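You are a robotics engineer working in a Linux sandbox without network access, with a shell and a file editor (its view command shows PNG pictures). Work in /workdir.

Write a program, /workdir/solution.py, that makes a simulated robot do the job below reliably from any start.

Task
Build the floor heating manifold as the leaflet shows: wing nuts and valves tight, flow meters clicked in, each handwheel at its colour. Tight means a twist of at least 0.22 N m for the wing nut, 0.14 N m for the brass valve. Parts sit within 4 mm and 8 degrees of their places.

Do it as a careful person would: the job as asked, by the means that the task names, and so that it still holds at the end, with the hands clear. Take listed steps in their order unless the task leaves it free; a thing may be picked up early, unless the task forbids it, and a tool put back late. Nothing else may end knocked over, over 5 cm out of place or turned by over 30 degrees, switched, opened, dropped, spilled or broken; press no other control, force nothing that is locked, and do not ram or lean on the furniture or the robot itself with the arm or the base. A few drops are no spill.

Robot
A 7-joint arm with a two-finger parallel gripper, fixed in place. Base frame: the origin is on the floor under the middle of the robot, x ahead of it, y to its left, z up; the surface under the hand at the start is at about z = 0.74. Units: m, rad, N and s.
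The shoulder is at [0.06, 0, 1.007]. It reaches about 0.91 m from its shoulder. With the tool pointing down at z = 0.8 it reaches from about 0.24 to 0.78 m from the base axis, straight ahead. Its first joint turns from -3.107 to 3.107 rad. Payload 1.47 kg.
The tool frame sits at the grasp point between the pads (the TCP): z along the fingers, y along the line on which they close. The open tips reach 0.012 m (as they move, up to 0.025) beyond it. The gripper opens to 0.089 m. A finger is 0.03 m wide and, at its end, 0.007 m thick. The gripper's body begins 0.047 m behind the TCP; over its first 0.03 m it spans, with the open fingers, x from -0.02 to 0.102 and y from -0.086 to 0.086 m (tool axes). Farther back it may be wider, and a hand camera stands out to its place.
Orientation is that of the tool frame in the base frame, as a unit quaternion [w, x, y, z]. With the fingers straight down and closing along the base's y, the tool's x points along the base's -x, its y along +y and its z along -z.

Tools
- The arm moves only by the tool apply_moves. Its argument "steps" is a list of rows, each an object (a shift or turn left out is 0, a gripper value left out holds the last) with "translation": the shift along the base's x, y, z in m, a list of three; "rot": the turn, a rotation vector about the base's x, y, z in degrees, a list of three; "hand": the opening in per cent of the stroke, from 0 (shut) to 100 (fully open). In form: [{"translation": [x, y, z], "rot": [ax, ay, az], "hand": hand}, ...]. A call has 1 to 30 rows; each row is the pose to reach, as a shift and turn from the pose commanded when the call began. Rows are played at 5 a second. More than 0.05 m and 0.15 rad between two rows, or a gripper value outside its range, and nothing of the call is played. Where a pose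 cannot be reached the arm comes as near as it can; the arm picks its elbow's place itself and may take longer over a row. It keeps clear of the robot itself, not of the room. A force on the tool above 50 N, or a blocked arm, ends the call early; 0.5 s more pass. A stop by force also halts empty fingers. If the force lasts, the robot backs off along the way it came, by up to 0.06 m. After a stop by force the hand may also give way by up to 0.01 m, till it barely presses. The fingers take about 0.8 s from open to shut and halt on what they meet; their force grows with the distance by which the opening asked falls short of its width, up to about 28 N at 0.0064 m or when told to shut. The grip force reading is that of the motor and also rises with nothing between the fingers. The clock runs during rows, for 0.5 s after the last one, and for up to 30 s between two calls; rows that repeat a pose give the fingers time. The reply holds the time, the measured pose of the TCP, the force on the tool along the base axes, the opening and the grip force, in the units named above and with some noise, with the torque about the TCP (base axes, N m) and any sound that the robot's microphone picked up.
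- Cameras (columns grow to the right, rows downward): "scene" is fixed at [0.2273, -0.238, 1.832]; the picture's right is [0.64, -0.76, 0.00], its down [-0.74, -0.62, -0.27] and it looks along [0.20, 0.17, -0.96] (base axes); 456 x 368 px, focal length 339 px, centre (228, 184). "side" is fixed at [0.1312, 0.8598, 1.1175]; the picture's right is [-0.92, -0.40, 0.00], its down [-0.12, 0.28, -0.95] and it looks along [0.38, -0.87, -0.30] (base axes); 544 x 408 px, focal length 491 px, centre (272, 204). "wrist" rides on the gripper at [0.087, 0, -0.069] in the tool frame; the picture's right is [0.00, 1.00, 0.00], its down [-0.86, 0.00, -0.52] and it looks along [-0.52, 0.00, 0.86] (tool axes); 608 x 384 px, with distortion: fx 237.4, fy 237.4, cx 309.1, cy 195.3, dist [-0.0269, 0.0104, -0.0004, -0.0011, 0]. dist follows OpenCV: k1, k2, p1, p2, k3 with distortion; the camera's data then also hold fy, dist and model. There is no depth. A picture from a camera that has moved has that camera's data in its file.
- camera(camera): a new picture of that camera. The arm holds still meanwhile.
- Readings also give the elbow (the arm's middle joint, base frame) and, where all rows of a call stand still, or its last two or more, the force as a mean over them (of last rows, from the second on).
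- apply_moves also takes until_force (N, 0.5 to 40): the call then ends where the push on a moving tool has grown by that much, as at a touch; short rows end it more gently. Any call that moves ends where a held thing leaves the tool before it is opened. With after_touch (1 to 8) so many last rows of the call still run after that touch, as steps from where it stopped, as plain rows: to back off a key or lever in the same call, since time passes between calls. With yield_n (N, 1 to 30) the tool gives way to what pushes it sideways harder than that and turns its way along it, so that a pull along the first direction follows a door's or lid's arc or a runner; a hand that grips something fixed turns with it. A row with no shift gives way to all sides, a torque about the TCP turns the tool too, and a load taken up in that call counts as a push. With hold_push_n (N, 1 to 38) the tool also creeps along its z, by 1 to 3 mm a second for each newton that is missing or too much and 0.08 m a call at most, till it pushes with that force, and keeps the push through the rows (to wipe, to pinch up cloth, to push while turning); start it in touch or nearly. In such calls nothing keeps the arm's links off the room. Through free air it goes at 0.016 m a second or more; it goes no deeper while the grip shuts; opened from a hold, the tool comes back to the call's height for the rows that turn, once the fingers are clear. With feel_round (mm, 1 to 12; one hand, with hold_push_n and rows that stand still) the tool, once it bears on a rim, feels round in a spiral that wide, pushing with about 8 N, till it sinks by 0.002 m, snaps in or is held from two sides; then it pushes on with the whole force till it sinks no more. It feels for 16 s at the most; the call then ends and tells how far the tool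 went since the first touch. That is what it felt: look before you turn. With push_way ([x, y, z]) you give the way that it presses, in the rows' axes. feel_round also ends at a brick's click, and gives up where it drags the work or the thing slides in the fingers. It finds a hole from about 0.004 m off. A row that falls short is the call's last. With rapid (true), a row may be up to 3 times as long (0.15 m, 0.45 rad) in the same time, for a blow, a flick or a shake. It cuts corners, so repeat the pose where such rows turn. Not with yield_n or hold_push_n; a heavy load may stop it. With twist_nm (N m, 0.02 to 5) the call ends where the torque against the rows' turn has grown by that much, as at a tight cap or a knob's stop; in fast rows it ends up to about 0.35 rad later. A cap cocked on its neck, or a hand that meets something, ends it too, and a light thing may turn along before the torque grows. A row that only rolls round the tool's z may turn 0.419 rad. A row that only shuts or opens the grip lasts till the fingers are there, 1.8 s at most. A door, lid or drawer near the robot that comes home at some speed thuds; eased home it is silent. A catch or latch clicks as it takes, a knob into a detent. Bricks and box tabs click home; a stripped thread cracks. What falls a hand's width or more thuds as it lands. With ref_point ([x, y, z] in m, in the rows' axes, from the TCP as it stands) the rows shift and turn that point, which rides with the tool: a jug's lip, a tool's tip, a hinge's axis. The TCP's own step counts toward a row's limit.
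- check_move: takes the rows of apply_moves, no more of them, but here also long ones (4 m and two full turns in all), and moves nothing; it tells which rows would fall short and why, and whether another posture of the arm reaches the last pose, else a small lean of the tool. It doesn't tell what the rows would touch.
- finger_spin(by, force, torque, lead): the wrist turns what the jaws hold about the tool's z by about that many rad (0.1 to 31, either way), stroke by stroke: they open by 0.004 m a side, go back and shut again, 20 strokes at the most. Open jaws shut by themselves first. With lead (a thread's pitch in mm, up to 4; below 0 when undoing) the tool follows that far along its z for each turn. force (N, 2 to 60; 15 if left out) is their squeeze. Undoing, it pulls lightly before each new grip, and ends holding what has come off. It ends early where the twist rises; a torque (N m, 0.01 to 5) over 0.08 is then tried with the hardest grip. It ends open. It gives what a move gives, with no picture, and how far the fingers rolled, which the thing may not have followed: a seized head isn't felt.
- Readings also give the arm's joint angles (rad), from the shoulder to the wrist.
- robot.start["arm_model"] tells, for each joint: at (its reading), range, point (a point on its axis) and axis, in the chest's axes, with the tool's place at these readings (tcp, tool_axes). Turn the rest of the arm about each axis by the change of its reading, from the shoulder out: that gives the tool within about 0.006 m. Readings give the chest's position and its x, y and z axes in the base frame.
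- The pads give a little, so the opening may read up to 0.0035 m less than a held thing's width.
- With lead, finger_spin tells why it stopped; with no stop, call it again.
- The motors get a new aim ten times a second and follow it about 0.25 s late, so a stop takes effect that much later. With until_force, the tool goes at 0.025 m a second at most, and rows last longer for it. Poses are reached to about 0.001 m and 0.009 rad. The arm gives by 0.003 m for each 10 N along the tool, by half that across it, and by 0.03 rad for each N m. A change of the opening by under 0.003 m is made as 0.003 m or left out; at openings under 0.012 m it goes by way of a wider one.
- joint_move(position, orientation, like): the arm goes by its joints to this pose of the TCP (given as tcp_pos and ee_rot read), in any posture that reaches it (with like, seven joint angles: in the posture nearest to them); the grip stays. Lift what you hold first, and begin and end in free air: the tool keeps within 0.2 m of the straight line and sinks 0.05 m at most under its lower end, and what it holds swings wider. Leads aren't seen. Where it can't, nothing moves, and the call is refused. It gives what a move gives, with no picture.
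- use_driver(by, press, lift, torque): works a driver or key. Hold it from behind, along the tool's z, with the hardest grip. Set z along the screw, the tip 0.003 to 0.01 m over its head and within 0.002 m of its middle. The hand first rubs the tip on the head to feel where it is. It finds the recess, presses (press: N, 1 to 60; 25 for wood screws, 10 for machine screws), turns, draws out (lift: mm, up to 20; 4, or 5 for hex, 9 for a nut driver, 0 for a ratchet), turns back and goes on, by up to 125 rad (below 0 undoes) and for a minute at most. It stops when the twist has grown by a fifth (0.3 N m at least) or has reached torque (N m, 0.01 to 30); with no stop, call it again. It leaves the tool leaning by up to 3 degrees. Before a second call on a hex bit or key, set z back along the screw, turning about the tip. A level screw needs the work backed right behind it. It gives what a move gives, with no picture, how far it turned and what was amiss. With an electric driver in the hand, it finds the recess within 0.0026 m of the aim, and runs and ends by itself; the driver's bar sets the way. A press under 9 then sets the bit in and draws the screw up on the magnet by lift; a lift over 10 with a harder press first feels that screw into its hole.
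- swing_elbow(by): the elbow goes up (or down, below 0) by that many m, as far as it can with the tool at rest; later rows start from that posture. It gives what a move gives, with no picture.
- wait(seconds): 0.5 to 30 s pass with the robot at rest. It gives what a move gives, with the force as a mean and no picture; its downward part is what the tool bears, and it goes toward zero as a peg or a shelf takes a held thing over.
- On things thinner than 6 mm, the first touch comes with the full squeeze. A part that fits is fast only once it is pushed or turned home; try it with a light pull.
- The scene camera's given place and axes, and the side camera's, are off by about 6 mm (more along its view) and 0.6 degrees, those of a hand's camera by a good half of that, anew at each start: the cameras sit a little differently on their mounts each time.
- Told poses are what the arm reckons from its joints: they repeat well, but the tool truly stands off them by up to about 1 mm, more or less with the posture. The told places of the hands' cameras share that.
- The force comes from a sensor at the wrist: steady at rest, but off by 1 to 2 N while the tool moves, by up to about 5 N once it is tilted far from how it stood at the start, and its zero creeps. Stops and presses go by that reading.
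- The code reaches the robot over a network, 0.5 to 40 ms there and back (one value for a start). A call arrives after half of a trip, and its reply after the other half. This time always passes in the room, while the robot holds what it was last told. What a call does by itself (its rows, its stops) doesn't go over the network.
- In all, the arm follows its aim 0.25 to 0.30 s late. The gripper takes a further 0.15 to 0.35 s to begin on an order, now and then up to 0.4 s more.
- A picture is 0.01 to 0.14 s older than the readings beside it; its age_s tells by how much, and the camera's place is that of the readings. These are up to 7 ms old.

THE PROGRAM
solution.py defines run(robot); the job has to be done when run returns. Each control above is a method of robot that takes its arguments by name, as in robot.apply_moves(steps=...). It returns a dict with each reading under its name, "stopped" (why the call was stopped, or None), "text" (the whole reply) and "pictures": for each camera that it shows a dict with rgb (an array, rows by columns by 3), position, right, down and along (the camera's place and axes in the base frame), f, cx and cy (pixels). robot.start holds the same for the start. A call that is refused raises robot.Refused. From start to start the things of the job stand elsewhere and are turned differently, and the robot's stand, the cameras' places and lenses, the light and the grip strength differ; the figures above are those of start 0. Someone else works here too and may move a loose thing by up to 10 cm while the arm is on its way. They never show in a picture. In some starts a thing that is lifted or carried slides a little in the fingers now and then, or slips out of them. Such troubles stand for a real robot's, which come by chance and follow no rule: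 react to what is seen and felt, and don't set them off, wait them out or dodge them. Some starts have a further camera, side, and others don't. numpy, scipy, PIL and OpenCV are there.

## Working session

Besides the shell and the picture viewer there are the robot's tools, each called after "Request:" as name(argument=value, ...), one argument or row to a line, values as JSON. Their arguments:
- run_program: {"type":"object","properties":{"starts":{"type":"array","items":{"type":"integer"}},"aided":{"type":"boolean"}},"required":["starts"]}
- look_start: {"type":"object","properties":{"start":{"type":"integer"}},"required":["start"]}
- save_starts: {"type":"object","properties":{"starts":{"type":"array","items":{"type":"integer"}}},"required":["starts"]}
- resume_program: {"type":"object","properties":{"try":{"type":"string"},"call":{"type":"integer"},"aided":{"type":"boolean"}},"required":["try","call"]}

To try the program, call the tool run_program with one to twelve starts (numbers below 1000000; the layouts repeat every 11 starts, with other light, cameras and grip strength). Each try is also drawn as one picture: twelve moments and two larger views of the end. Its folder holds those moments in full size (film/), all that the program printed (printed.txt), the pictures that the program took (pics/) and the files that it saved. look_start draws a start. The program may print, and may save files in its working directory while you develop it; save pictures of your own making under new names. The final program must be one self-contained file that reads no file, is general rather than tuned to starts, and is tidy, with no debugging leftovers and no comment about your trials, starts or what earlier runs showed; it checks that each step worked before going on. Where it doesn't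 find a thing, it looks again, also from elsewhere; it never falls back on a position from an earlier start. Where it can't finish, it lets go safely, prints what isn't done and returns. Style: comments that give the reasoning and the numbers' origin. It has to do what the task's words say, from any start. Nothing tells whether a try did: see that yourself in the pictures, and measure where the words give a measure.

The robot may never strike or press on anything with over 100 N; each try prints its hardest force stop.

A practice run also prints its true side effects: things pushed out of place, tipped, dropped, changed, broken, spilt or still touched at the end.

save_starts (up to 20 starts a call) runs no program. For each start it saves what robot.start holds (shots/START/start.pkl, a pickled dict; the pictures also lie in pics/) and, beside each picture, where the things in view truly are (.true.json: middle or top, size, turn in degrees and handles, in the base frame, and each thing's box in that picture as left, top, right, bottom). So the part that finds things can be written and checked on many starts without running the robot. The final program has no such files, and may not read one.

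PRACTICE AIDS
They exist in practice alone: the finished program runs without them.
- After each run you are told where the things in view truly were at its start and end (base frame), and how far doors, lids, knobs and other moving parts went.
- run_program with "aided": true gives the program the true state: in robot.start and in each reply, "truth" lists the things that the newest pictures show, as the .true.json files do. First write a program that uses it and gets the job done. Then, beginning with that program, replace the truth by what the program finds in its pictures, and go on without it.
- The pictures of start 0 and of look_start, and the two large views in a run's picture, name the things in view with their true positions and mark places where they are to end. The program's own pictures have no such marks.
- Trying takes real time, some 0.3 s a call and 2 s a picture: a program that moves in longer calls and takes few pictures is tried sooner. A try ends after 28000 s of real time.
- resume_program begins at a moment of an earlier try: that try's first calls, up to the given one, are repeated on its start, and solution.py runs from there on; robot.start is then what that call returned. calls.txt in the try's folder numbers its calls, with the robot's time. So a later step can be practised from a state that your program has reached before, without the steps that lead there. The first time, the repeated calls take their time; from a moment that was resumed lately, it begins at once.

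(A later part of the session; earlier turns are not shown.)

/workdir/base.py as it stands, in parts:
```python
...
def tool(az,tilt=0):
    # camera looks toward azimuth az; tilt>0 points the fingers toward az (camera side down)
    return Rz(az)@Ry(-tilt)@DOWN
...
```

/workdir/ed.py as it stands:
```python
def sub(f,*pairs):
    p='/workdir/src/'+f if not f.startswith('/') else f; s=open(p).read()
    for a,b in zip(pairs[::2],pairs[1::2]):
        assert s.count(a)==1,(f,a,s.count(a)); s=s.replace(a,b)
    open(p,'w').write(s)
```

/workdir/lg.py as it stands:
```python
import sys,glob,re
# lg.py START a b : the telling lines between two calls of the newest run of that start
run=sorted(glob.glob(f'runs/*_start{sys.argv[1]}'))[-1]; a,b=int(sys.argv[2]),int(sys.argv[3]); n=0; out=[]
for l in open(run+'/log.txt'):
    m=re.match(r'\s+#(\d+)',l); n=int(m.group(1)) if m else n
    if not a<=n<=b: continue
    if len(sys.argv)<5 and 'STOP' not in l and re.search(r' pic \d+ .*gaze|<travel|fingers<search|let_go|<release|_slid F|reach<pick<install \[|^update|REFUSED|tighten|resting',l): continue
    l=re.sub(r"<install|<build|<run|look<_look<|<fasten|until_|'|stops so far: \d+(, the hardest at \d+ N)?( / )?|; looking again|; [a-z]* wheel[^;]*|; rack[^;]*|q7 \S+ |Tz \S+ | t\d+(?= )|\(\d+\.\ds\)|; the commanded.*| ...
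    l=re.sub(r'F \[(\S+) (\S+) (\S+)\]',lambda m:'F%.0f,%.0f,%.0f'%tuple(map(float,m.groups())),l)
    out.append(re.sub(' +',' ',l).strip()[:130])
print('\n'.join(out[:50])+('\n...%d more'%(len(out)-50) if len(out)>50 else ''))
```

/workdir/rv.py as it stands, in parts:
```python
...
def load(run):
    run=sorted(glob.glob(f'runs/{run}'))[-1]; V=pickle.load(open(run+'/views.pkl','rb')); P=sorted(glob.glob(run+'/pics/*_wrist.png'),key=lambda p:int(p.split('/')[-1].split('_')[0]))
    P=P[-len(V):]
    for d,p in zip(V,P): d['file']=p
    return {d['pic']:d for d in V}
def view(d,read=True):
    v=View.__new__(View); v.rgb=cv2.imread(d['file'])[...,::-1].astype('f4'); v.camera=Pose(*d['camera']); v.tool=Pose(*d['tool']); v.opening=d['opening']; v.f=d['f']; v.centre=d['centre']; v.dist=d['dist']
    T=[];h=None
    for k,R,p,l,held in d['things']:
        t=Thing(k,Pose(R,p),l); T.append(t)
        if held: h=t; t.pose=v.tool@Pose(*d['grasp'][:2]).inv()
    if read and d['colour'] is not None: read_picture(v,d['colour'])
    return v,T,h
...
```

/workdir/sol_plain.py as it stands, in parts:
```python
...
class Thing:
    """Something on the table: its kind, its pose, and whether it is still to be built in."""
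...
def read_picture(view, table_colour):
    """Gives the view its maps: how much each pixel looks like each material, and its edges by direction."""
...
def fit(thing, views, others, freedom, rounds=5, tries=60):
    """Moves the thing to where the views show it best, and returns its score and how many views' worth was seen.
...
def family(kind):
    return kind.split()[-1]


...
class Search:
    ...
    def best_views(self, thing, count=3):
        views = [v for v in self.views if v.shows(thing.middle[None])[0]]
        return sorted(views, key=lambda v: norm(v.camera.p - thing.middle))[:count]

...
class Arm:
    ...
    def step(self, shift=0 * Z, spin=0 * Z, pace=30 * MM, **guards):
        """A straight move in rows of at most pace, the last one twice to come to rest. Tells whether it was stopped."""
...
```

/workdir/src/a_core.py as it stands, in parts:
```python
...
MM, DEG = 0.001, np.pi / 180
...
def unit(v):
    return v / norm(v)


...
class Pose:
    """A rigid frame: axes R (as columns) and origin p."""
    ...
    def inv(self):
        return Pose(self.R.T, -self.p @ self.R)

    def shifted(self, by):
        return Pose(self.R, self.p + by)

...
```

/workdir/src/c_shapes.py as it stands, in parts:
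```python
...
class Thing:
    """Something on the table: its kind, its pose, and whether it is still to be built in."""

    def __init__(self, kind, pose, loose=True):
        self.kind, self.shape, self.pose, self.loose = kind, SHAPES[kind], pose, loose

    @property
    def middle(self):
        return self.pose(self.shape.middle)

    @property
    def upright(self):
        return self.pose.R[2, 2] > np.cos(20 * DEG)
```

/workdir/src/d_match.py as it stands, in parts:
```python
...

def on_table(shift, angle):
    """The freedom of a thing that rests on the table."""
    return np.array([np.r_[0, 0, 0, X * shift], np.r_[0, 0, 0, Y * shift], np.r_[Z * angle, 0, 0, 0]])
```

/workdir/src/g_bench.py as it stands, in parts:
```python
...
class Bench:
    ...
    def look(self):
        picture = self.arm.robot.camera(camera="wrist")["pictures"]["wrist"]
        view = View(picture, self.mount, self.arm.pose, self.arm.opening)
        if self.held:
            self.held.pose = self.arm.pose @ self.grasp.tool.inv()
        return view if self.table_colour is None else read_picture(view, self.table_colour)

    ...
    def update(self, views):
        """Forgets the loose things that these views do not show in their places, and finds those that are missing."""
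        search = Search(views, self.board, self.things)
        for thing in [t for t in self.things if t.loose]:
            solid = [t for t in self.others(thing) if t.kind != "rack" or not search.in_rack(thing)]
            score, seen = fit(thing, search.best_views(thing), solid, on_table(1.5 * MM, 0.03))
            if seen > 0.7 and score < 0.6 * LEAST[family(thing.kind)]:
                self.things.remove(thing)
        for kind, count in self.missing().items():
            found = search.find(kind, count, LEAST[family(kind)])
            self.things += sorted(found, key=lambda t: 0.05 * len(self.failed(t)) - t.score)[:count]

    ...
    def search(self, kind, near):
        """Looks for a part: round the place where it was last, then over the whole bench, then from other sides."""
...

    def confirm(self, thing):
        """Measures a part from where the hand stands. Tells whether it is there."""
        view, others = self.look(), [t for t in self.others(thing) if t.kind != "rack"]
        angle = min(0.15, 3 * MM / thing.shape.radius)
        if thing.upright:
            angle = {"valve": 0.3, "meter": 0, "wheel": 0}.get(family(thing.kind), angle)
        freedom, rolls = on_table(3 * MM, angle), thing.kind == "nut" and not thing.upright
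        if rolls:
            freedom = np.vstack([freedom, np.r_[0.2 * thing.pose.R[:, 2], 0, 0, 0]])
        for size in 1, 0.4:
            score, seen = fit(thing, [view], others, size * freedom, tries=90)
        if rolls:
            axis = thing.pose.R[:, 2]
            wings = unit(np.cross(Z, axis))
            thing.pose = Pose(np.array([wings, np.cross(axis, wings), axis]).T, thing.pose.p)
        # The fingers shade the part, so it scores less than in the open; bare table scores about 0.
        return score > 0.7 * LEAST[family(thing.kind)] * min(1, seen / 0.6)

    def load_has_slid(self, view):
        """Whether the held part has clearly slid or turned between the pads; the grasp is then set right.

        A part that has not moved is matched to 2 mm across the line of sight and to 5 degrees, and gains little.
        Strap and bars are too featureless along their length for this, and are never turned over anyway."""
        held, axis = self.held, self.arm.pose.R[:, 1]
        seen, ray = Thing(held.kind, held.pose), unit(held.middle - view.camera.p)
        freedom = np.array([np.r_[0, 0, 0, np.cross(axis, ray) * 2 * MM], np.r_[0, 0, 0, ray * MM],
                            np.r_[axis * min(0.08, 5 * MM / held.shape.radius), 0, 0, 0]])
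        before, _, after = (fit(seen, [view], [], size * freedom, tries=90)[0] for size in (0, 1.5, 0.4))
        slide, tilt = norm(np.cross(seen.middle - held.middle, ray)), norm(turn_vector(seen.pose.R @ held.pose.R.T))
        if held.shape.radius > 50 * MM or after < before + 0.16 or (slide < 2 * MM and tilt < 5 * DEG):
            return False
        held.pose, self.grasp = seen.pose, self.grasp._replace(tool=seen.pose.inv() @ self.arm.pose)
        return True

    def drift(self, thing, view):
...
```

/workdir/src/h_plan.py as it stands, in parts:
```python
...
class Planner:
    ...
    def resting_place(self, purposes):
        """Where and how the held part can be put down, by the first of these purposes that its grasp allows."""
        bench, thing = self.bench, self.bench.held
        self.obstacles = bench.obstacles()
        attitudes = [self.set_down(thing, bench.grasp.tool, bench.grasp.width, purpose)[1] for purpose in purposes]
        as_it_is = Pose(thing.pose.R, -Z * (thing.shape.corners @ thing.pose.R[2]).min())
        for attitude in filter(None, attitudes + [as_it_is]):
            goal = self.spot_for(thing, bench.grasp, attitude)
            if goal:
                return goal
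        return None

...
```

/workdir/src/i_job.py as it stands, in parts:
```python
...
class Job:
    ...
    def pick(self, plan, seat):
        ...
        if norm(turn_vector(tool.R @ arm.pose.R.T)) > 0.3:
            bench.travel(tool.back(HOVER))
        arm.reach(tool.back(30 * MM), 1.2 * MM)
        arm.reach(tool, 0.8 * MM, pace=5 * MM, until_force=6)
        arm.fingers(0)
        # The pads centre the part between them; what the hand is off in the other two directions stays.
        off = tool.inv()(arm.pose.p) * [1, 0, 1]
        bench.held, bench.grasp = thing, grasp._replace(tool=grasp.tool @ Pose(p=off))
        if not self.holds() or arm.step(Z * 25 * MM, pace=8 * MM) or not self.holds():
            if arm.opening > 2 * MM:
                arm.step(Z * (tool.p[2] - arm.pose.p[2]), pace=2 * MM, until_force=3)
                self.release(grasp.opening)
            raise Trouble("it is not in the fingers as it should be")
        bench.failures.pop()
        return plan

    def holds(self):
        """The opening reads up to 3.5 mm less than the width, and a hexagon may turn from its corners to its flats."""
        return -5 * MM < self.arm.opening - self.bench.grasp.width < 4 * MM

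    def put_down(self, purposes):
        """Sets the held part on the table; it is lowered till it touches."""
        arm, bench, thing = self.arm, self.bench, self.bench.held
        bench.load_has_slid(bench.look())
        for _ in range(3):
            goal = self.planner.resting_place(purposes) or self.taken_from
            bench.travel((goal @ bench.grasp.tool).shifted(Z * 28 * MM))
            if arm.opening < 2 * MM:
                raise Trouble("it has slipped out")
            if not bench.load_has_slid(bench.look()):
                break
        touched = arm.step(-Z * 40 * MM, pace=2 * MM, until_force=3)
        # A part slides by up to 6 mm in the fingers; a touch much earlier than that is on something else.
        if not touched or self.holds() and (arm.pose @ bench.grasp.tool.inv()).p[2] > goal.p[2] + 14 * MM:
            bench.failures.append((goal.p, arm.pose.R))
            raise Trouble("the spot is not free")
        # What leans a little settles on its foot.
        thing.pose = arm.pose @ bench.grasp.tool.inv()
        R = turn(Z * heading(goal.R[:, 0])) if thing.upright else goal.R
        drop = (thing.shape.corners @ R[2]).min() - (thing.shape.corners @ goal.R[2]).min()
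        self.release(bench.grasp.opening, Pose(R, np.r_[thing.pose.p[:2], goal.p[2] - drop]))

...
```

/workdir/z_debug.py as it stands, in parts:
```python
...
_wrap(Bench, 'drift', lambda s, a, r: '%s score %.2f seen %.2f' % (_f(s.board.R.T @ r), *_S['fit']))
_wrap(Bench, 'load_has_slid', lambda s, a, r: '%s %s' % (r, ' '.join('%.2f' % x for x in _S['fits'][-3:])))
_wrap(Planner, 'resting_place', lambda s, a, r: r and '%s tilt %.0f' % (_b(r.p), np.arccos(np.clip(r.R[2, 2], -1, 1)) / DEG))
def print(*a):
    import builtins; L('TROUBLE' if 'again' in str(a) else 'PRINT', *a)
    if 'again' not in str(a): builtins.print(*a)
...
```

```bash
cd /workdir && cat > x16.py <<'EOF'
from rv import *
import time,collections
def scan(thing, view, way):
    reach=int((thing.shape.radius+10*MM)/(10*MM))
    rivals = [Thing(thing.kind, thing.pose.shifted(way * d * 10*MM)) for d in sorted(range(-reach,reach+1), key=abs)]
    scores = [fit(r, [view], [], np.r_[0,0,0,way*3*MM][None], rounds=2, tries=30)[0] for r in rivals]
    k=int(np.argmax(scores)); return (rivals[k].middle-thing.middle)@way/MM, scores[k]-scores[0], scores[0]
R=collections.defaultdict(list); rng=np.random.default_rng(0)
for run in sorted(glob.glob('runs/019*')+glob.glob('runs/020*')):
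    D=load(run[5:]); lastg=None
    for n,d in D.items():
        if not d['grasp'] or lastg is not None and np.allclose(d['grasp'][1],lastg): continue
        lastg=d['grasp'][1]
        v,th,h=view(d,False)
        if h is None or h.shape.radius>50*MM or v.opening<3*MM: continue
        read_picture(v,d['colour']); way=v.tool.R[:,0]
        a=scan(h,v,way); off=rng.choice([-22,22])
        b=scan(Thing(h.kind,h.pose.shifted(way*off*MM)),v,way)
        R[family(h.kind)].append((*a,off,*b,run[-3:],n))
for k,r in R.items():
    a=np.array([x[:7] for x in r]); fp=np.abs(a[:,0])>9
    print(k,len(a),'score',np.percentile(a[:,2],[0,5,50]).round(2),'false',[(x[7],x[8],round(x[0]),round(x[1],2)) for x in r if abs(x[0])>9 and x[1]>0.05][:12])
    ok=np.abs(a[:,3]+a[:,4])<7; print('   true found',ok.mean().round(2),'gain',np.percentile(a[:,5],[5,25,50]).round(2),'score there',np.percentile(a[:,6],[50,95]).round(2))
EOF
time OMP_NUM_THREADS=1 python3 x16.py
```

```text
nut 47 score [0.42 0.48 0.75] false []
   true found 1.0 gain [0.31 0.56 0.68] score there [0.02 0.23]
meter 130 score [0.28 0.57 0.78] false []
   true found 0.99 gain [0.31 0.44 0.55] score there [0.19 0.48]
valve 112 score [0.46 0.57 0.72] false []
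   true found 1.0 gain [0.44 0.53 0.59] score there [0.14 0.21]
wheel 55 score [0.38 0.43 0.71] false []
   true found 1.0 gain [0.18 0.26 0.34] score there [0.3  0.44]
real	0m45.763s
user	0m45.506s
sys	0m0.171s
```

```bash
cd /workdir && cat > /tmp/e1.py <<'EOF'
from ed import sub
sub('c_shapes.py',
'''    @property
    def upright(self):
''','''    @property
    def length(self):
        """The direction in which it is longest."""
        return self.pose.R[:, np.argmax(np.ptp(self.shape.corners, axis=0))]

    @property
    def is_long(self):
        return self.shape.radius > 50 * MM

    @property
    def upright(self):
''')
sub('d_match.py',
'''def on_table(shift, angle):''','''def scan(thing, views, others, way, reach):
    """Tries the thing every 10 mm along a way, and moves it to the best place that no other takes. Returns the gain."""
    steps = sorted(range(-int(reach / 0.01), int(reach / 0.01) + 1), key=abs)
    rivals = [Thing(thing.kind, thing.pose.shifted(way * 0.01 * step)) for step in steps]
    rivals[1:] = [rival for rival in rivals[1:] if all(norm(rival.middle - t.middle) > 18 * MM for t in others)]
    scores = [fit(rival, views, others, np.r_[0, 0, 0, way * 3 * MM][None], 2, 30)[0] for rival in rivals]
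    thing.pose = rivals[np.argmax(scores)].pose
    return max(scores) - scores[0]


def on_table(shift, angle):''')
sub('g_bench.py',
'''            score, seen = fit(thing, search.best_views(thing), solid, on_table(1.5 * MM, 0.03))
''','''            score, seen = self.locate(thing, search.best_views(thing), solid, on_table(1.5 * MM, 0.03))
''',
'''    def confirm(self, thing):''','''    def locate(self, thing, views, others, freedom):
        """Measures a part near its known place. Strap and bars match fairly well even when moved along their length."""
        if thing.is_long:
            fit(thing, views, others, freedom)
            scan(thing, views, others, thing.length, 0.1)
        fit(thing, views, others, freedom, tries=90)
        return fit(thing, views, others, 0.4 * freedom, tries=90)

    def confirm(self, thing):''',
'''        for size in 1, 0.4:
            score, seen = fit(thing, [view], others, size * freedom, tries=90)
        if rolls:''','''        score, seen = self.locate(thing, [view], others, freedom)
        if rolls:''',
'''    def load_has_slid(self, view):
        """Whether the held part has clearly slid or turned between the pads; the grasp is then set right.

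        A part that has not moved is matched to 2 mm across the line of sight and to 5 degrees, and gains little.
        Strap and bars are too featureless along their length for this, and are never turned over anyway."""
        held, axis = self.held, self.arm.pose.R[:, 1]
''','''    def hold_as(self, seen):
        self.held.pose, self.grasp = seen.pose, self.grasp._replace(tool=seen.pose.inv() @ self.arm.pose)
        return True

    def grasp_is_off(self):
        """Whether the part was moved along the pads between the last look and the grip; the grasp is then set right."""
        view, held, way = self.look(), self.held, unit(np.cross(self.arm.pose.R[:, 1], Z))
        seen, others = Thing(held.kind, held.pose), [t for t in self.others(held) if t.kind != "rack"]
        gain = scan(seen, [view], others, way, np.ptp(held.pose(held.shape.corners) @ way) / 2 + 12 * MM)
        return gain > 0.12 and norm(seen.middle - held.middle) > 9 * MM and self.hold_as(seen)

    def load_has_slid(self):
        """Whether the held part has clearly slid or turned between the pads; the grasp is then set right.

        A part that has not moved is matched to 2 mm across the line of sight and to 5 degrees, and gains little.
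        Strap and bars are too featureless along their length for this, and are never turned over anyway."""
        if self.held.is_long:
            return False
        view, held, axis = self.look(), self.held, self.arm.pose.R[:, 1]
''',
'''        if held.shape.radius > 50 * MM or after < before + 0.16 or (slide < 2 * MM and tilt < 5 * DEG):
            return False
        held.pose, self.grasp = seen.pose, self.grasp._replace(tool=seen.pose.inv() @ self.arm.pose)
        return True
''','''        return after > before + 0.16 and (slide > 2 * MM or tilt > 5 * DEG) and self.hold_as(seen)
''')
sub('i_job.py',
"        bench.load_has_slid(bench.look())\n        for _","        bench.load_has_slid()\n        for _",
"if not bench.load_has_slid(bench.look()):","if not bench.load_has_slid():",
"        if not self.holds() or arm.step(Z * 25 * MM, pace=8 * MM) or not self.holds():",
"        if not self.holds() or bench.grasp_is_off() or arm.step(Z * 25 * MM, pace=8 * MM) or not self.holds():")
sub('h_plan.py',
"        as_it_is = Pose(thing.pose.R, -Z * (thing.shape.corners @ thing.pose.R[2]).min())",
"        R = bench.arm.pose.R @ bench.grasp.tool.R.T\n        as_it_is = Pose(R, -Z * (thing.shape.corners @ R[2]).min())")
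EOF
PYTHONPATH=. python3 /tmp/e1.py && sed -i "s/^_wrap(Bench, 'load_has_slid'/_wrap(Bench, 'grasp_is_off', lambda s, a, r: '%s %.2f' % (r, max(_S['fits'][-3:])))\n_wrap(Bench, 'load_has_slid'/" z_debug.py && ./mk.sh z_debug.py && python3 lg.py 115 498 530 | cut -c1-140;  python3 lg.py 117 830 875 | cut -c1-140
```

```text
#500 pic 65 confirm
confirm valve [293.3 26.1 28.0] tilt 0 True score 0.74 seen 1.00
best valve [293.3 26.1 28.0] tilt 0 cost 0.5 w 23.4 open 37.4 build
#501 reach<pick<advance [293.9 26.0 74.9] F0,-0,-0 o 37.2
#502 reach<pick<advance {force: 6} [292.8 26.0 44.9] F1,-0,-0 o 37.2
#503 fingers<pick<advance [292.9 26.1 45.1] F0,-0,0 o 26.4
#504 pick<advance [293.0 26.2 70.0] F1,-0,-1 o 26.4
#505 reach<travel [293.2 26.2 199.3] [0.4 0.7 0.0 1.1 -0.0 1.3 -0.3] F-0,-0,0 o 0.0 STOP heard: thud / the held thing left the too
TROUBLE valve: the hand was stopped on its way
best valve [293.1 25.4 28.0] tilt 0 cost 0.6 w 23.4 open 37.4 build
#514 fingers<pick<advance [320.4 24.4 178.1] F0,-0,0 o 37.2
#517 pic 69 confirm
confirm valve [293.2 26.2 28.0] tilt 0 True score 0.77 seen 1.00
best valve [293.2 26.2 28.0] tilt 0 cost 0.6 w 23.4 open 37.4 build
#518 reach<pick<advance [293.2 26.7 75.5] F0,-0,0 o 37.2
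#519 reach<pick<advance {force: 6} [293.4 26.0 44.6] F0,-0,0 o 37.2
#520 fingers<pick<advance [293.3 25.8 44.5] F0,-1,0 o 23.2
#521 pick<advance [293.2 25.5 69.4] F0,-0,-1 o 23.2
#523 swing<travel [209.7 31.2 202.8] [0.5 0.6 0.0 1.2 -0.0 1.3 -0.8] F3,-3,0 o 0.0 STOP heard: thud / stopped: the held thing left
TROUBLE valve: the hand was stopped on its way
#831 pic 84 confirm
confirm valve [188.5 -2.5 11.7] tilt 90 True score 0.84 seen 1.00
best valve [188.5 -2.5 11.7] tilt 90 cost 21.6 w 38.0 open 47.0 lay
#832 reach<pick<advance [193.8 -2.2 57.2] F0,0,0 o 47.2
#833 reach<pick<advance {force: 6} [194.6 -2.7 26.3] F0,0,0 o 47.2
#834 fingers<pick<advance [194.6 -2.5 26.5] F-0,-0,0 o 38.0
#835 pick<advance [195.1 -2.3 51.5] F-0,0,-0 o 38.0
#836 pic 85 put_down
truth in tool [-1.0 1.1 0.4] tilt 90 believed 90
#837 reach<travel<put_down [195.0 -2.4 110.4] [0.5 0.2 0.0 2.1 -0.0 0.8 1.4] F-0,0,0 o 0.0 STOP the held thing left the tool
TROUBLE valve: the hand was stopped on its way
best valve [217.3 -60.7 11.7] tilt 90 cost 12.2 w 27.0 open 41.0 stand
#846 fingers<pick<advance [221.7 0.5 177.9] F-0,0,0 o 41.3
#849 pic 89 confirm
confirm valve [217.8 -61.6 11.7] tilt 90 True score 0.77 seen 1.00
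best valve [217.8 -61.6 11.7] tilt 90 cost 12.2 w 27.0 open 41.0 stand
#850 reach<pick<advance [228.5 -66.2 59.2] F0,0,0 o 41.3
#851 reach<pick<advance {force: 6} [221.5 -62.7 29.9] F-0,1,0 o 41.3
#852 fingers<pick<advance [220.8 -61.9 29.9] F-0,1,0 o 26.8
#853 pick<advance [221.2 -62.0 55.6] F0,0,-0 o 26.8
#854 pic 90 put_down
truth in tool [-1.6 0.9 1.5] tilt 90 believed 90
#855 reach<travel<put_down [221.5 -62.2 139.8] [0.3 0.0 0.0 2.3 0.3 0.9 1.3] F0,0,0 o 0.0 STOP heard: thud / the held thing left t
TROUBLE valve: the hand was stopped on its way
best None
#864 fingers<shove<advance [256.3 -64.7 177.9] F-0,0,0 o 0.0
#867 reach<shove<advance {force: 6} [185.2 17.0 44.6] F-0,0,0 o 0.0
#868 reach<shove<advance {force: 6} [185.2 16.5 44.3] F0,0,0 o 0.0
#869 shove<advance {force: 15} [207.3 -22.3 44.4] F-2,1,5 o 0.0
#870 shove<advance [205.2 -19.2 44.1] F-0,0,0 o 0.0
#871 reach<shove<advance [202.8 -29.7 98.0] F0,0,0 o 0.0
```

```bash
cd /workdir && cat src/b_view.py src/e_find.py
```

```text
# ---------------------------------------------------------------- pictures

class View:
    """A picture with its camera. The mount is the hand camera's true place within its told one."""

    def __init__(self, picture, mount, tool=None, opening=0.0):
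        self.rgb = np.asarray(picture["rgb"], np.float32)
        self.told = Pose(np.array([picture["right"], picture["down"], picture["along"]]).T, picture["position"])
        self.camera = self.told @ mount
        self.f = np.array([picture["f"], picture.get("fy", picture["f"])])
        self.centre = np.array([picture["cx"], picture["cy"]])
        self.dist = np.array(picture.get("dist", np.zeros(5)), float)
        self.tool, self.opening = tool, opening

    def project(self, points):
        """Pixels of base-frame points; what lies behind or far beside the camera lands outside the picture."""
        c = (points - self.camera.p) @ self.camera.R
        n = np.clip(c[..., :2] / np.maximum(c[..., 2:], 1e-4), -2.5, 2.5)
        x, y = n[..., 0], n[..., 1]
        r2 = x * x + y * y
        k1, k2, p1, p2, k3 = self.dist
        radial = 1 + r2 * (k1 + r2 * (k2 + r2 * k3))
        bent = np.stack([x * radial + 2 * p1 * x * y + p2 * (r2 + 2 * x * x),
                         y * radial + 2 * p2 * x * y + p1 * (r2 + 2 * y * y)], -1)
        return np.where(r2[..., None] < 3.2, bent, n) * self.f + self.centre

    def on_level(self, pixels, z):
        """Where the rays of these pixels meet the level z."""
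        K = np.array([[self.f[0], 0, self.centre[0]], [0, self.f[1], self.centre[1]], [0, 0, 1]])
        n = cv2.undistortPoints(np.asarray(pixels, float).reshape(-1, 1, 2), K, self.dist)[:, 0]
        rays = np.c_[n, np.ones(len(n))] @ self.camera.R.T
        return self.camera.p + rays * ((z - self.camera.p[2]) / np.minimum(rays[:, 2], -1e-3))[:, None]

    def shows(self, points, things=()):
        """Which points are in the picture and hidden neither by the fingers nor by one of the things."""
        pixels, eye = self.project(points), self.camera.p
        seen = ((pixels > 2) & (pixels < np.array(self.rgb.shape[1::-1]) - 3)).all(1)
        screens = [(thing.shape, thing.pose) for thing in things]
        if self.tool is not None:
            screens.append((hand_shape(round(self.opening / MM), False), self.tool))
        rays = (points - eye) / ((points - eye) ** 2).sum(1)[:, None] ** 0.5
        for shape, pose in screens:
            to_middle = pose(shape.middle) - eye
            near = seen & (to_middle @ to_middle - (rays @ to_middle) ** 2 < shape.radius ** 2)
            if near.any():
                inverse = pose.inv()
                seen[near] = ~shape.hides(inverse(eye), inverse(points[near]))
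        return seen

    def sample(self, image, points, outside=0.0):
        """The image's values at base-frame points, given as a two-dimensional array of points."""
        return cv2.remap(image, self.project(points).astype(np.float32), None, cv2.INTER_LINEAR, borderValue=outside)


def log_colour(rgb):
    """Red over green, blue over green and brightness, as logarithms: a colour cast or exposure only shifts them."""
    r, g, b = np.moveaxis(np.log(rgb + 8), -1, 0)
    return np.stack([r - g, b - g, (r + g + b) / 3], -1)


# ---------------------------------------------------------------- the board

# The board's frame: origin on the table under the middle between the studs, x to the right, y to the back.
# Lengths of things are in mm, as measured in the hand camera's pictures.
BOARD_TOP = 12
STATIONS = (-75, -25, 25, 75)
BAR_ROW = 52
STUDS, STUD_TOP = (-125, 125), 82
LABELS = [(0, BAR_ROW, 50, 12.7), (0, -BAR_ROW, 50, 12.7)] + [(x, -96, 20, 3.8) for x in STATIONS]


def spot_board(view, table):
    """The board's rough pose from its red and blue label (100 x 25 mm, side by side), or None."""
    step, corner = 2 * MM, np.array([-0.2, -0.9, table + BOARD_TOP * MM])
    rows, columns = np.mgrid[:900, :600]
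    colour = log_colour(view.sample(view.rgb, corner + step * np.stack([columns, rows, 0 * rows], -1)))
    red, blue = colour[..., 0], colour[..., 1]
    found = []
    for mask in (red > 0.35) & (red + blue > 0.4), blue - red > 0.45:
        mask = cv2.morphologyEx(mask.astype(np.uint8), cv2.MORPH_CLOSE, np.ones((7, 7), np.uint8))
        boxes = [cv2.minAreaRect(c) for c in cv2.findContours(mask, cv2.RETR_EXTERNAL, cv2.CHAIN_APPROX_NONE)[0]]
        found.append([(corner + step * np.r_[middle, 0], angle * DEG + (size[0] < size[1]) * np.pi / 2)
                      for middle, size, angle in boxes if 40 < max(size) < 58 and 6 < min(size) < 18])
    for supply, a in found[0]:
        for flow_back, b in found[1]:
            yaw = heading(supply - flow_back) - np.pi / 2
            if (abs(norm(supply - flow_back) - 2 * BAR_ROW * MM) < 12 * MM
                    and max(abs(wrap(a - yaw, np.pi)), abs(wrap(b - yaw, np.pi))) < 12 * DEG):
                return Pose(turn(Z * yaw), (supply + flow_back) / 2 - Z * BOARD_TOP * MM)
    return None


def find_edges(view, points, tangents, reach):
    """For points on straight edges: the sharpest change of colour within reach (pixels) across each edge.

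    Returns which were found, their pixels and the edges' normals in the picture."""
    pixels = view.project(points)
    normals = (view.project(points + tangents * MM) - pixels)[:, ::-1] * [1, -1]
    normals /= norm(normals, axis=1)[:, None] + 1e-9
    offsets = np.arange(-reach - 1, reach + 1.01, 0.25)
    line = pixels[:, None] + offsets[:, None] * normals[:, None]
    smooth = cv2.GaussianBlur(view.rgb, (0, 0), 0.6)
    profile = np.stack([map_coordinates(smooth[..., k], [line[..., 1], line[..., 0]], cval=0) for k in range(3)], -1)
    change = norm(profile[:, 8:] - profile[:, :-8], axis=2)
    peak = np.clip(change.argmax(1), 1, change.shape[1] - 2)
    before, at, after = (change[np.arange(len(peak)), peak + k] for k in (-1, 0, 1))
    offset = offsets[4 + peak] + 0.125 * (before - after) / (before - 2 * at + after - 1e-9)
    # A dark stretch is a finger or the picture's border.
    found = (at >= np.maximum(before, after)) & (at > 20) & (profile.max(2).min(1) > 70)
    return found, pixels + offset[:, None] * normals, normals


def calibrate(views, board):
    """Fits the board's pose and the hand camera's mount to the labels' edges in views from several sides.

    The told mount is off by several mm, more than the ports and studs allow."""
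    points, tangents = [], []
    for x, y, half_x, half_y in LABELS:
        for side in -1, 1:
            for t in np.linspace(-0.85, 0.85, 12):
                points.append((x + t * half_x, y + side * half_y, BOARD_TOP))
                tangents.append(X)
            for t in np.linspace(-0.6, 0.6, 6 if half_y > 10 else 3):
                points.append((x + side * half_x, y + t * half_y, BOARD_TOP))
                tangents.append(Y)
    points, tangents = np.array(points) * MM, np.array(tangents)

    def unpack(v):
        mount = Pose(turn(v[7:]), v[4:7])
        for view in views:
            view.camera = view.told @ mount
        return board.shifted(v[:3]).turned(Z * v[3]), mount

    def misses(v, edges):
        seen = unpack(v)[0](points)
        across = [((view.project(seen) - pixels) * normals).sum(1)[found]
                  for view, (found, pixels, normals) in zip(views, edges)]
        return np.concatenate(across + [v[4:7] / 0.01, v[7:] / 0.02])

    # The first search starts from each view's own sighting, as the letters would draw a wide search astray.
    v, poses = np.zeros(10), [spot_board(view, board.p[2]) or board for view in views]
    for reach in 3, 3, 2, 2:
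        edges = [find_edges(view, pose(points), tangents @ pose.R.T, reach) for view, pose in zip(views, poses)]
        v = least_squares(misses, v, args=(edges,), loss="soft_l1", f_scale=0.3, x_scale=MM).x
        poses = [unpack(v)[0]] * len(views)
    left = np.abs(misses(v, edges))
    if len(left) < 0.4 * len(points) * len(views) or np.median(left) > 0.6:
        raise Trouble("the board's labels do not fit the pictures")
    return unpack(v)


# ---------------------------------------------------------------- finding things

def lying(angle, roll=0):
    return turn(X * angle * DEG) @ turn(Z * roll * DEG)


# The ways in which each kind can rest on a flat top, and after how many degrees its look from above repeats.
RESTS = {
    "meter": [(lying(99), 360), (np.eye(3), 0)],
    "valve": [(lying(90), 360), (np.eye(3), 60)],
    "nut": [(lying(90), 360), (np.eye(3), 180)],
    "wheel": [(np.eye(3), 0), (lying(90), 180)],
    "strap": [(np.eye(3), 180)],
    "bar": [(np.eye(3), 360)],
    "rack": [(np.eye(3), 180)],
}
RACK_HOLES = np.array([(x, y, 9) for x in (-81, -27, 27, 81) for y in (-30, 30)]) * MM


def family(kind):
    return kind.split()[-1]


def sunk(thing, others):
    """How deep the thing reaches into one of the others."""
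    near = [o for o in others if norm(o.middle - thing.middle) < o.shape.radius + thing.shape.radius]
    points = np.vstack([thing.shape.skin] + [hull.points.mean(0) for hull in thing.shape.hulls])
    return -min([0] + [o.shape.distance((o.pose.inv() @ thing.pose)(points)).min() for o in near])


class Search:
    """Looks for things in a set of views, within a rectangle of the board's frame."""

    def __init__(self, views, board, things, low=(-0.65, -0.36), high=(0.7, 0.42)):
        self.views, self.board, self.things, self.low, self.high = views, board, things, np.array(low), np.array(high)

    def grid(self, height, cell):
        x, y = np.meshgrid(*(np.arange(a, b, cell) for a, b in zip(self.low, self.high)))
        return self.board(np.stack([x, y, np.full_like(x, height)], -1))

    def plan(self, material, height, cell):
        """How much the level at this height looks like the material, from above; unseen places count as 0."""
        points, total, weight = self.grid(height, cell), 0, 0.3
        for view in self.views:
            looks = view.sample(view.looks[material], points)
            seen = view.sample(np.ones_like(view.looks[0]), points) > 0.99
            seen[seen] = view.shows(points[seen])
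            # Nothing counts that a known thing hides, nor what has the leaflet right behind it.
            telling = seen & (looks > 0.2)
            beyond = view.on_level(view.project(points[telling]), self.board.p[2] - 10 * MM) if telling.any() else points[telling]
            seen[telling] = (view.shows(points[telling], self.things)
                             & view.shows(beyond, [t for t in self.things if t.kind == "leaflet"]))
            total, weight = total + looks * seen, weight + seen
        return (total / weight).astype(np.float32)

    def guesses(self, kind, rest, period, count):
        """Poses at which the upper faces of the resting shape correlate best with the plans."""
        shape = SHAPES[kind]
        points, normals, materials = shape.faces
        lift = Z * -(shape.corners @ rest[2]).min() - rest @ shape.middle * [1, 1, 0]
        top = (normals @ rest[2] > 0.3) & ~shape.hides(rest[2] * 5, points)
        points, areas, materials = points[top] @ rest.T + lift, normals[top] @ rest[2], materials[top]
        cell = max(2.5 * MM, shape.spacing)
        half = int(shape.radius / cell) + 9
        plans = {m: self.plan(m, points[materials == m, 2].mean(), cell) for m in set(materials)}
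        angles = np.arange(0, period or 1, max(4, min(20, 0.4 / shape.radius))) * DEG
        response = []
        for angle in angles:
            at = np.round(points @ turn(Z * angle)[:2].T / cell).astype(int) + half
            total = 0
            for m, plan in plans.items():
                kernel = np.zeros((2 * half + 1,) * 2, np.float32)
                np.add.at(kernel, tuple(at[materials == m].T[::-1]), areas[materials == m])
                kernel = cv2.GaussianBlur(kernel, (0, 0), 0.8) - cv2.GaussianBlur(kernel, (0, 0), 4)
                total = total + cv2.filter2D(plan, -1, kernel / areas[materials == m].sum() ** 0.5)
            response.append(total)
        response, poses = np.array(response), []
        cells = np.dstack(np.meshgrid(*map(np.arange, response.shape[:0:-1])))
        spot = np.maximum(7.5, 0.8 * np.abs(points[:, :2]).max(0) / cell)
        for _ in range(count):
            k, row, column = np.unravel_index(response.argmax(), response.shape)
            place = Pose(turn(Z * angles[k]), np.r_[self.low + cell * np.array([column, row]), 0])
            poses.append(self.board @ place @ Pose(rest, lift))
            # The same spot stays open for a clearly different turn: ends are easily mixed up from above.
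            alike = np.abs(wrap(angles - angles[k], (period or 360) * DEG)) < 70 * DEG
            offsets = (cells - (column, row)) @ turn(Z * angles[k])[:2, :2]
            response[alike[:, None, None] & (np.abs(offsets) < spot).all(2)] = -np.inf
        return poses

    def find(self, kind, count=1, least=0.42):
        """The good matches of this kind that stand clear of the known things; count is how many are expected."""
        trials = []
        for rest, period in RESTS[family(kind)]:
            for pose in self.guesses(kind, rest, period, 3 + 3 * count if period == 360 else 2 + 2 * count):
                thing = Thing(kind, pose)
                thing.pose = pose.shifted(Z * self.support(thing.middle))
                trials.append((thing, on_table(4 * MM, min(0.25, 8 * MM / thing.shape.radius))))
        for rack in [t for t in self.things if t.kind == "rack" and kind in ("meter", "valve")]:
            trials += [(Thing(kind, rack.pose @ Pose(turn(Z * np.pi / 2), hole)), on_table(0.7 * MM, 0.3))
                       for hole in RACK_HOLES]
        for thing, freedom in trials:
            solid = [t for t in self.things if t.kind != "rack" or not self.in_rack(thing)]
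            thing.score = fit(thing, self.best_views(thing), solid, freedom)[0]
        found = []
        for thing in sorted((t for t, _ in trials if t.score > 0.6 * least), key=lambda t: -t.score):
            if all(norm(thing.middle - t.middle) > 15 * MM for t in found):
                thing.score = self.settle(thing)
                if thing.score > least and sunk(thing, [t for t in self.things + found if t.kind != "rack"]) < 5 * MM:
                    found.append(thing)
        return found

    def leaflet(self):
        """The leaflet, by its lower edge: paper just behind the edge, table before it and beyond its ends."""
        cell = 5 * MM
        plan, trials = self.plan(PAPER, 0, cell), []
        kernel = np.zeros((121, 121), np.float32)
        kernel[54:66, 10:111], kernel[60:66, 18:103] = -1, 1
        for angle in range(-40, 41, 2):
            turned = cv2.warpAffine(kernel, cv2.getRotationMatrix2D((60, 60), -angle, 1), (121, 121))
            response = cv2.filter2D(plan, -1, turned / (kernel > 0).sum(), borderType=cv2.BORDER_CONSTANT)
            response[:int(-self.low[1] / cell)] = -1  # it stands behind the board
            trials.append((response.max(), angle, cv2.minMaxLoc(response)[3]))
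        score, angle, at = max(trials)
        thing = Thing("leaflet", self.board @ Pose(turn(Z * angle * DEG), np.r_[self.low + cell * np.array(at), 0]), False)
        thing.score = score
        return [thing] if score > 0.25 else []

    def table_top(self):
        """Places 25 mm apart, and how far each lies within what surely is table.

        That is the hull of the things and of the places that look like bare table for 50 mm all round."""
        bare = self.grid(0, 5 * MM)[cv2.blur(self.plan(TABLE, 0, 5 * MM), (21, 21)) > 0.68]
        known = np.vstack([bare[::7]] + [t.middle for t in self.things if t.kind != "leaflet"])
        places, sides = self.grid(0, 25 * MM).reshape(-1, 3), ConvexHull(known[:, :2]).equations
        margins = -(places[:, :2] @ sides[:, :2].T + sides[:, 2]).max(1)
        return places[margins > 0], margins[margins > 0]

    def best_views(self, thing, count=3):
        views = [v for v in self.views if v.shows(thing.middle[None])[0]]
        return sorted(views, key=lambda v: norm(v.camera.p - thing.middle))[:count]

    def support(self, point):
        """The height of the wooden top under this point, 0 on the bare table."""
        for thing in self.things:
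            if thing.kind in ("board", "rack") and thing.shape.distance(thing.pose.inv()(point)[None] * [1, 1, 0])[0] <= 0:
                return thing.shape.hulls[0].max_bound[2]
        return 0.0

    def in_rack(self, thing):
        return any(t.kind == "rack" and norm(t.pose(RACK_HOLES) - thing.pose.p, axis=1).min() < 4 * MM
                   for t in self.things)

    def settle(self, thing):
        """Refines the pose; a part may also lean on something, if that fits clearly better."""
        views, others = self.best_views(thing), [t for t in self.things if t is not thing]
        angle = min(0.1, 2.5 * MM / thing.shape.radius)
        score = fit(thing, views, others, on_table(1.5 * MM, angle))[0]
        if len(views) < 2 or thing.kind == "rack" or self.in_rack(thing):
            return score
        leaning = Thing(thing.kind, thing.pose)
        for size in 2, 1.5, 0.7:
            better = fit(leaning, views, others, size * np.diag([angle] * 3 + [1.5 * MM] * 3), 6, 90)[0]
        if better < score + 0.09:
            return score
        thing.pose = leaning.pose
        return better - 0.05
```

```bash
cd /workdir && cat src/c_shapes.py
```

```text
# ---------------------------------------------------------------- shapes (mm)

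TABLE, WOOD, STEEL, GLASS, PAPER, BRASS, RED, BLUE, YELLOW, GREEN, ORANGE, PURPLE = range(12)
WHEEL_COLOURS = {"yellow": YELLOW, "green": GREEN, "orange": ORANGE, "purple": PURPLE}


def box(x, y, z):
    return np.array([(a, b, c) for a in x for b in y for c in z], float)


def rod(diameter, ends, axis=2, at=(0, 0), sides=20):
    """The corners of a round or six-sided piece along one of the axes."""
    angles = np.arange(sides) * 2 * np.pi / sides
    ring = np.c_[np.cos(angles), np.sin(angles)] * diameter / 2 + at
    return np.array([np.insert(point, axis, end) for point in ring for end in ends])


class Shape:
    """Convex pieces, each of one material, with points on their faces and edges for pictures and clearances."""

    def __init__(self, pieces, spacing):
        self.spacing = spacing * MM
        hulls = [ConvexHull(corners * MM) for corners, _ in pieces]
        planes = [np.unique(hull.equations.round(6) + 0.0, axis=0) for hull in hulls]
        self.planes, self.first = np.vstack(planes), np.cumsum([0] + [len(p) for p in planes[:-1]])
        self.corners = np.vstack([hull.points for hull in hulls])
        self.middle = (self.corners.min(0) + self.corners.max(0)) / 2
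        self.radius = norm(self.corners - self.middle, axis=1).max()
        self.hulls, self.materials = hulls, [material for _, material in pieces]

    @cached_property
    def faces(self):
        """Evenly spread points of the outer surface: points, normals, materials."""
        rows = []
        for hull, material in zip(self.hulls, self.materials):
            a, b, c = hull.points[hull.simplices].transpose(1, 0, 2)
            area = np.cumsum(norm(np.cross(b - a, c - a), axis=1)) / 2 / self.spacing ** 2
            n = np.arange(int(area[-1])) + 0.5
            i, along = np.searchsorted(area, n), np.sqrt(n * 0.7548777 % 1)[:, None]
            across = (n * 0.5698403 % 1)[:, None]  # steps of the plastic number leave no clumps or gaps
            points = a[i] + along * (b[i] - a[i] + across * (c[i] - b[i]))
            rows.append(np.c_[points, hull.equations[i, :3], np.full(len(n), material)])
        rows = np.vstack(rows)
        rows = rows[self.distance(rows[:, :3] + 0.3 * MM * rows[:, 3:6]) > 0]
        return rows[:, :3], rows[:, 3:6], rows[:, 6].astype(int)

    @cached_property
    def edges(self):
        """Points on the pieces' edges: points, tangents, both faces' normals, lengths, materials."""
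        rows = []
        for hull, material in zip(self.hulls, self.materials):
            for i, k in np.ndindex(hull.neighbors.shape):
                one, other = hull.equations[[i, hull.neighbors[i, k]], :3]
                if i < hull.neighbors[i, k] and one @ other < 0.9999:
                    a, b = hull.points[np.delete(hull.simplices[i], k)]
                    length = norm(b - a)
                    n = int(np.ceil(length / self.spacing))
                    rows += [np.r_[a + (b - a) * (j + 0.5) / n, unit(b - a), one, other, length / n, material]
                             for j in range(n)]
        rows = np.array(rows)
        return rows[:, :3], rows[:, 3:6], rows[:, 6:9], rows[:, 9:12], rows[:, 12], rows[:, 13].astype(int)

    @cached_property
    def skin(self):
        return np.vstack([self.faces[0], self.edges[0]])

    def distance(self, points):
        """How far each point lies outside, below 0 inside; near corners it errs on the safe side."""
        return np.maximum.reduceat(points @ self.planes[:, :3].T + self.planes[:, 3], self.first, 1).min(1)

    def hides(self, eye, points):
        """Whether the shape lies between the eye and each point."""
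        rays = points - eye
        slope = (rays @ self.planes[:, :3].T).astype(np.float32)
        t = -(self.planes @ np.r_[eye, 1]).astype(np.float32) / np.where(slope == 0, 1e-12, slope)
        enter = np.maximum.reduceat(np.where(slope < 0, t, 0), self.first, 1)
        leave = np.minimum.reduceat(np.where(slope < 0, 9, t), self.first, 1)
        return (enter < np.minimum(leave - 1e-4, 1 - 0.4 * MM / norm(rays, axis=1)[:, None])).any(1)


def bar_shape(band):
    """Origin in the tube's middle; the inlet is at -x and the outlets point to -y, as when it is built in."""
    cuts = (-138, -108, -95, 95, 108, 138)
    pieces = [(box(cuts[i:i + 2], (-17, 17), (-17, 17)), band if i % 2 else STEEL) for i in range(5)]
    pieces += [(rod(45, ends, 0, sides=6), BRASS) for ends in ((-152, -138), (138, 152))]
    pieces += [(rod(24, (-168, -152), 0), BRASS)]
    pieces += [(rod(24, (17, 25.5), 2, (x, 0)), STEEL) for x in STATIONS]
    pieces += [(rod(14, (-33, -17), 1, (x, 0), 12), BRASS) for x in STATIONS]
    return Shape(pieces, 4)


def board_shape():
    pieces = [(box((-175, 175), (-115, 95), (0, BOARD_TOP)), WOOD)]
    for x in STUDS:
        pieces += [(box((x - 11, x + 11), (-79, 79), (BOARD_TOP, 34)), STEEL), (rod(8, (34, STUD_TOP), 2, (x, 0)), STEEL)]
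        pieces += [(box((x - 11, x + 11), (y - 3, y + 3), (34, 44)), STEEL) for y in (-75, -29, 29, 75)]
    return Shape(pieces, 6)


def nut_shape():
    wing = ((7, 3), (12, 3), (21, 12), (20.5, 19), (18, 21), (11, 19.5), (7, 11))
    wings = [np.array([(side * x, y, z) for x, z in wing for y in (-1.5, 1.5)]) for side in (-1, 1)]
    return Shape([(corners, STEEL) for corners in [rod(16, (0, 11))] + wings], 1.6)


def leaflet_shape():
    """A card that stands like a tent; origin in the middle of its front edge."""
    return Shape([(np.array([(x, y, z) for x in (-212, 212) for y, z in ((-3, 0), (150, 286), (303, 0))]), PAPER)], 12)


# The round parts have their origin in the middle of their foot, and z up along their axis.
SHAPES = {
    "meter": Shape([(rod(15, (0, 7)), BRASS), (rod(22, (7, 14)), BRASS), (rod(25, (14, 27)), RED),
                    (rod(15.5, (27, 57)), GLASS)], 2),
    "valve": Shape([(rod(15, (0, 7)), BRASS), (rod(27, (7, 22), sides=6), BRASS), (rod(17, (22, 26)), BRASS),
                    (rod(7.5, (26, 38), sides=12), STEEL)], 1.6),
    "nut": nut_shape(),
    "strap": Shape([(box((-11, 11), (-74, 74), (0, 5)), STEEL)]
                   + [(box((-11, 11), ends, (-9, 0)), STEEL) for ends in ((-74, -71), (71, 74))], 3),
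    "red bar": bar_shape(RED),
    "blue bar": bar_shape(BLUE),
    "rack": Shape([(box((-105, 105), (-52, 52), (0, 16)), WOOD)], 5),
    "board": board_shape(),
    "leaflet": leaflet_shape(),
    **{f"{name} wheel": Shape([(rod(30, (0, 22)), colour)], 2) for name, colour in WHEEL_COLOURS.items()},
}


def fingertip(opening):
    """How far the tips reach beyond the TCP: the fingers swing on 55 mm links, so 12 mm when open and 25 mm shut."""
    return -0.030 + np.sqrt(0.055 ** 2 - (opening / 2 - 0.009) ** 2)


@lru_cache(maxsize=None)
def hand_shape(opening_mm, whole=True):
    """The hand in the tool's frame, a little larger than it is; if not whole, what its own camera sees of it."""
    tip, half = fingertip(opening_mm * MM) / MM, opening_mm / 2
    # Pad, its mount, inner and outer link: half their width, and their outline, out from the pad and back from the tip.
    finger = ((15, [(0, 0), (7, 0), (0, 44), (8, 44)]), (9.5, [(5, 14), (14, 14), (5, 40), (14, 40)]),
              (16, [(0, 36), (14, 34), (19, 43), (22, 70), (0, 70)]),
              (9, [(14, 37), (34, 52), (53 - half / 5, 57 + half / 3), (53 - half / 5, 66 + half / 3), (0, 104), (0, 60)]))
    pieces = [np.array([(x, side * (half + out), tip - behind) for out, behind in outline for x in (-width, width)])
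              for width, outline in finger for side in (-1, 1)]
    pieces += [np.vstack([box((-21, 29), (-51, 51), [-46]), box((-39, 39), (-51, 51), [-150])])]
    if whole:
        camera = ((35, -148), (35, -133), (73, -80), (103, -59), (115, -86))
        pieces += [box((-56, -20), (-19, 19), (-122, -81)), box((-50, 50), (-50, 50), (-230, -150)),
                   np.array([(x, y, z) for x, z in camera for y in (-17, 17)])]
    return Shape([(corners, TABLE) for corners in pieces], 10)


class Thing:
    """Something on the table: its kind, its pose, and whether it is still to be built in."""

    def __init__(self, kind, pose, loose=True):
        self.kind, self.shape, self.pose, self.loose = kind, SHAPES[kind], pose, loose

    @property
    def middle(self):
        return self.pose(self.shape.middle)

    @property
    def length(self):
        """The direction in which it is longest."""
        return self.pose.R[:, np.argmax(np.ptp(self.shape.corners, axis=0))]

    @property
    def is_long(self):
        return self.shape.radius > 50 * MM

    @property
    def upright(self):
        return self.pose.R[2, 2] > np.cos(20 * DEG)
```

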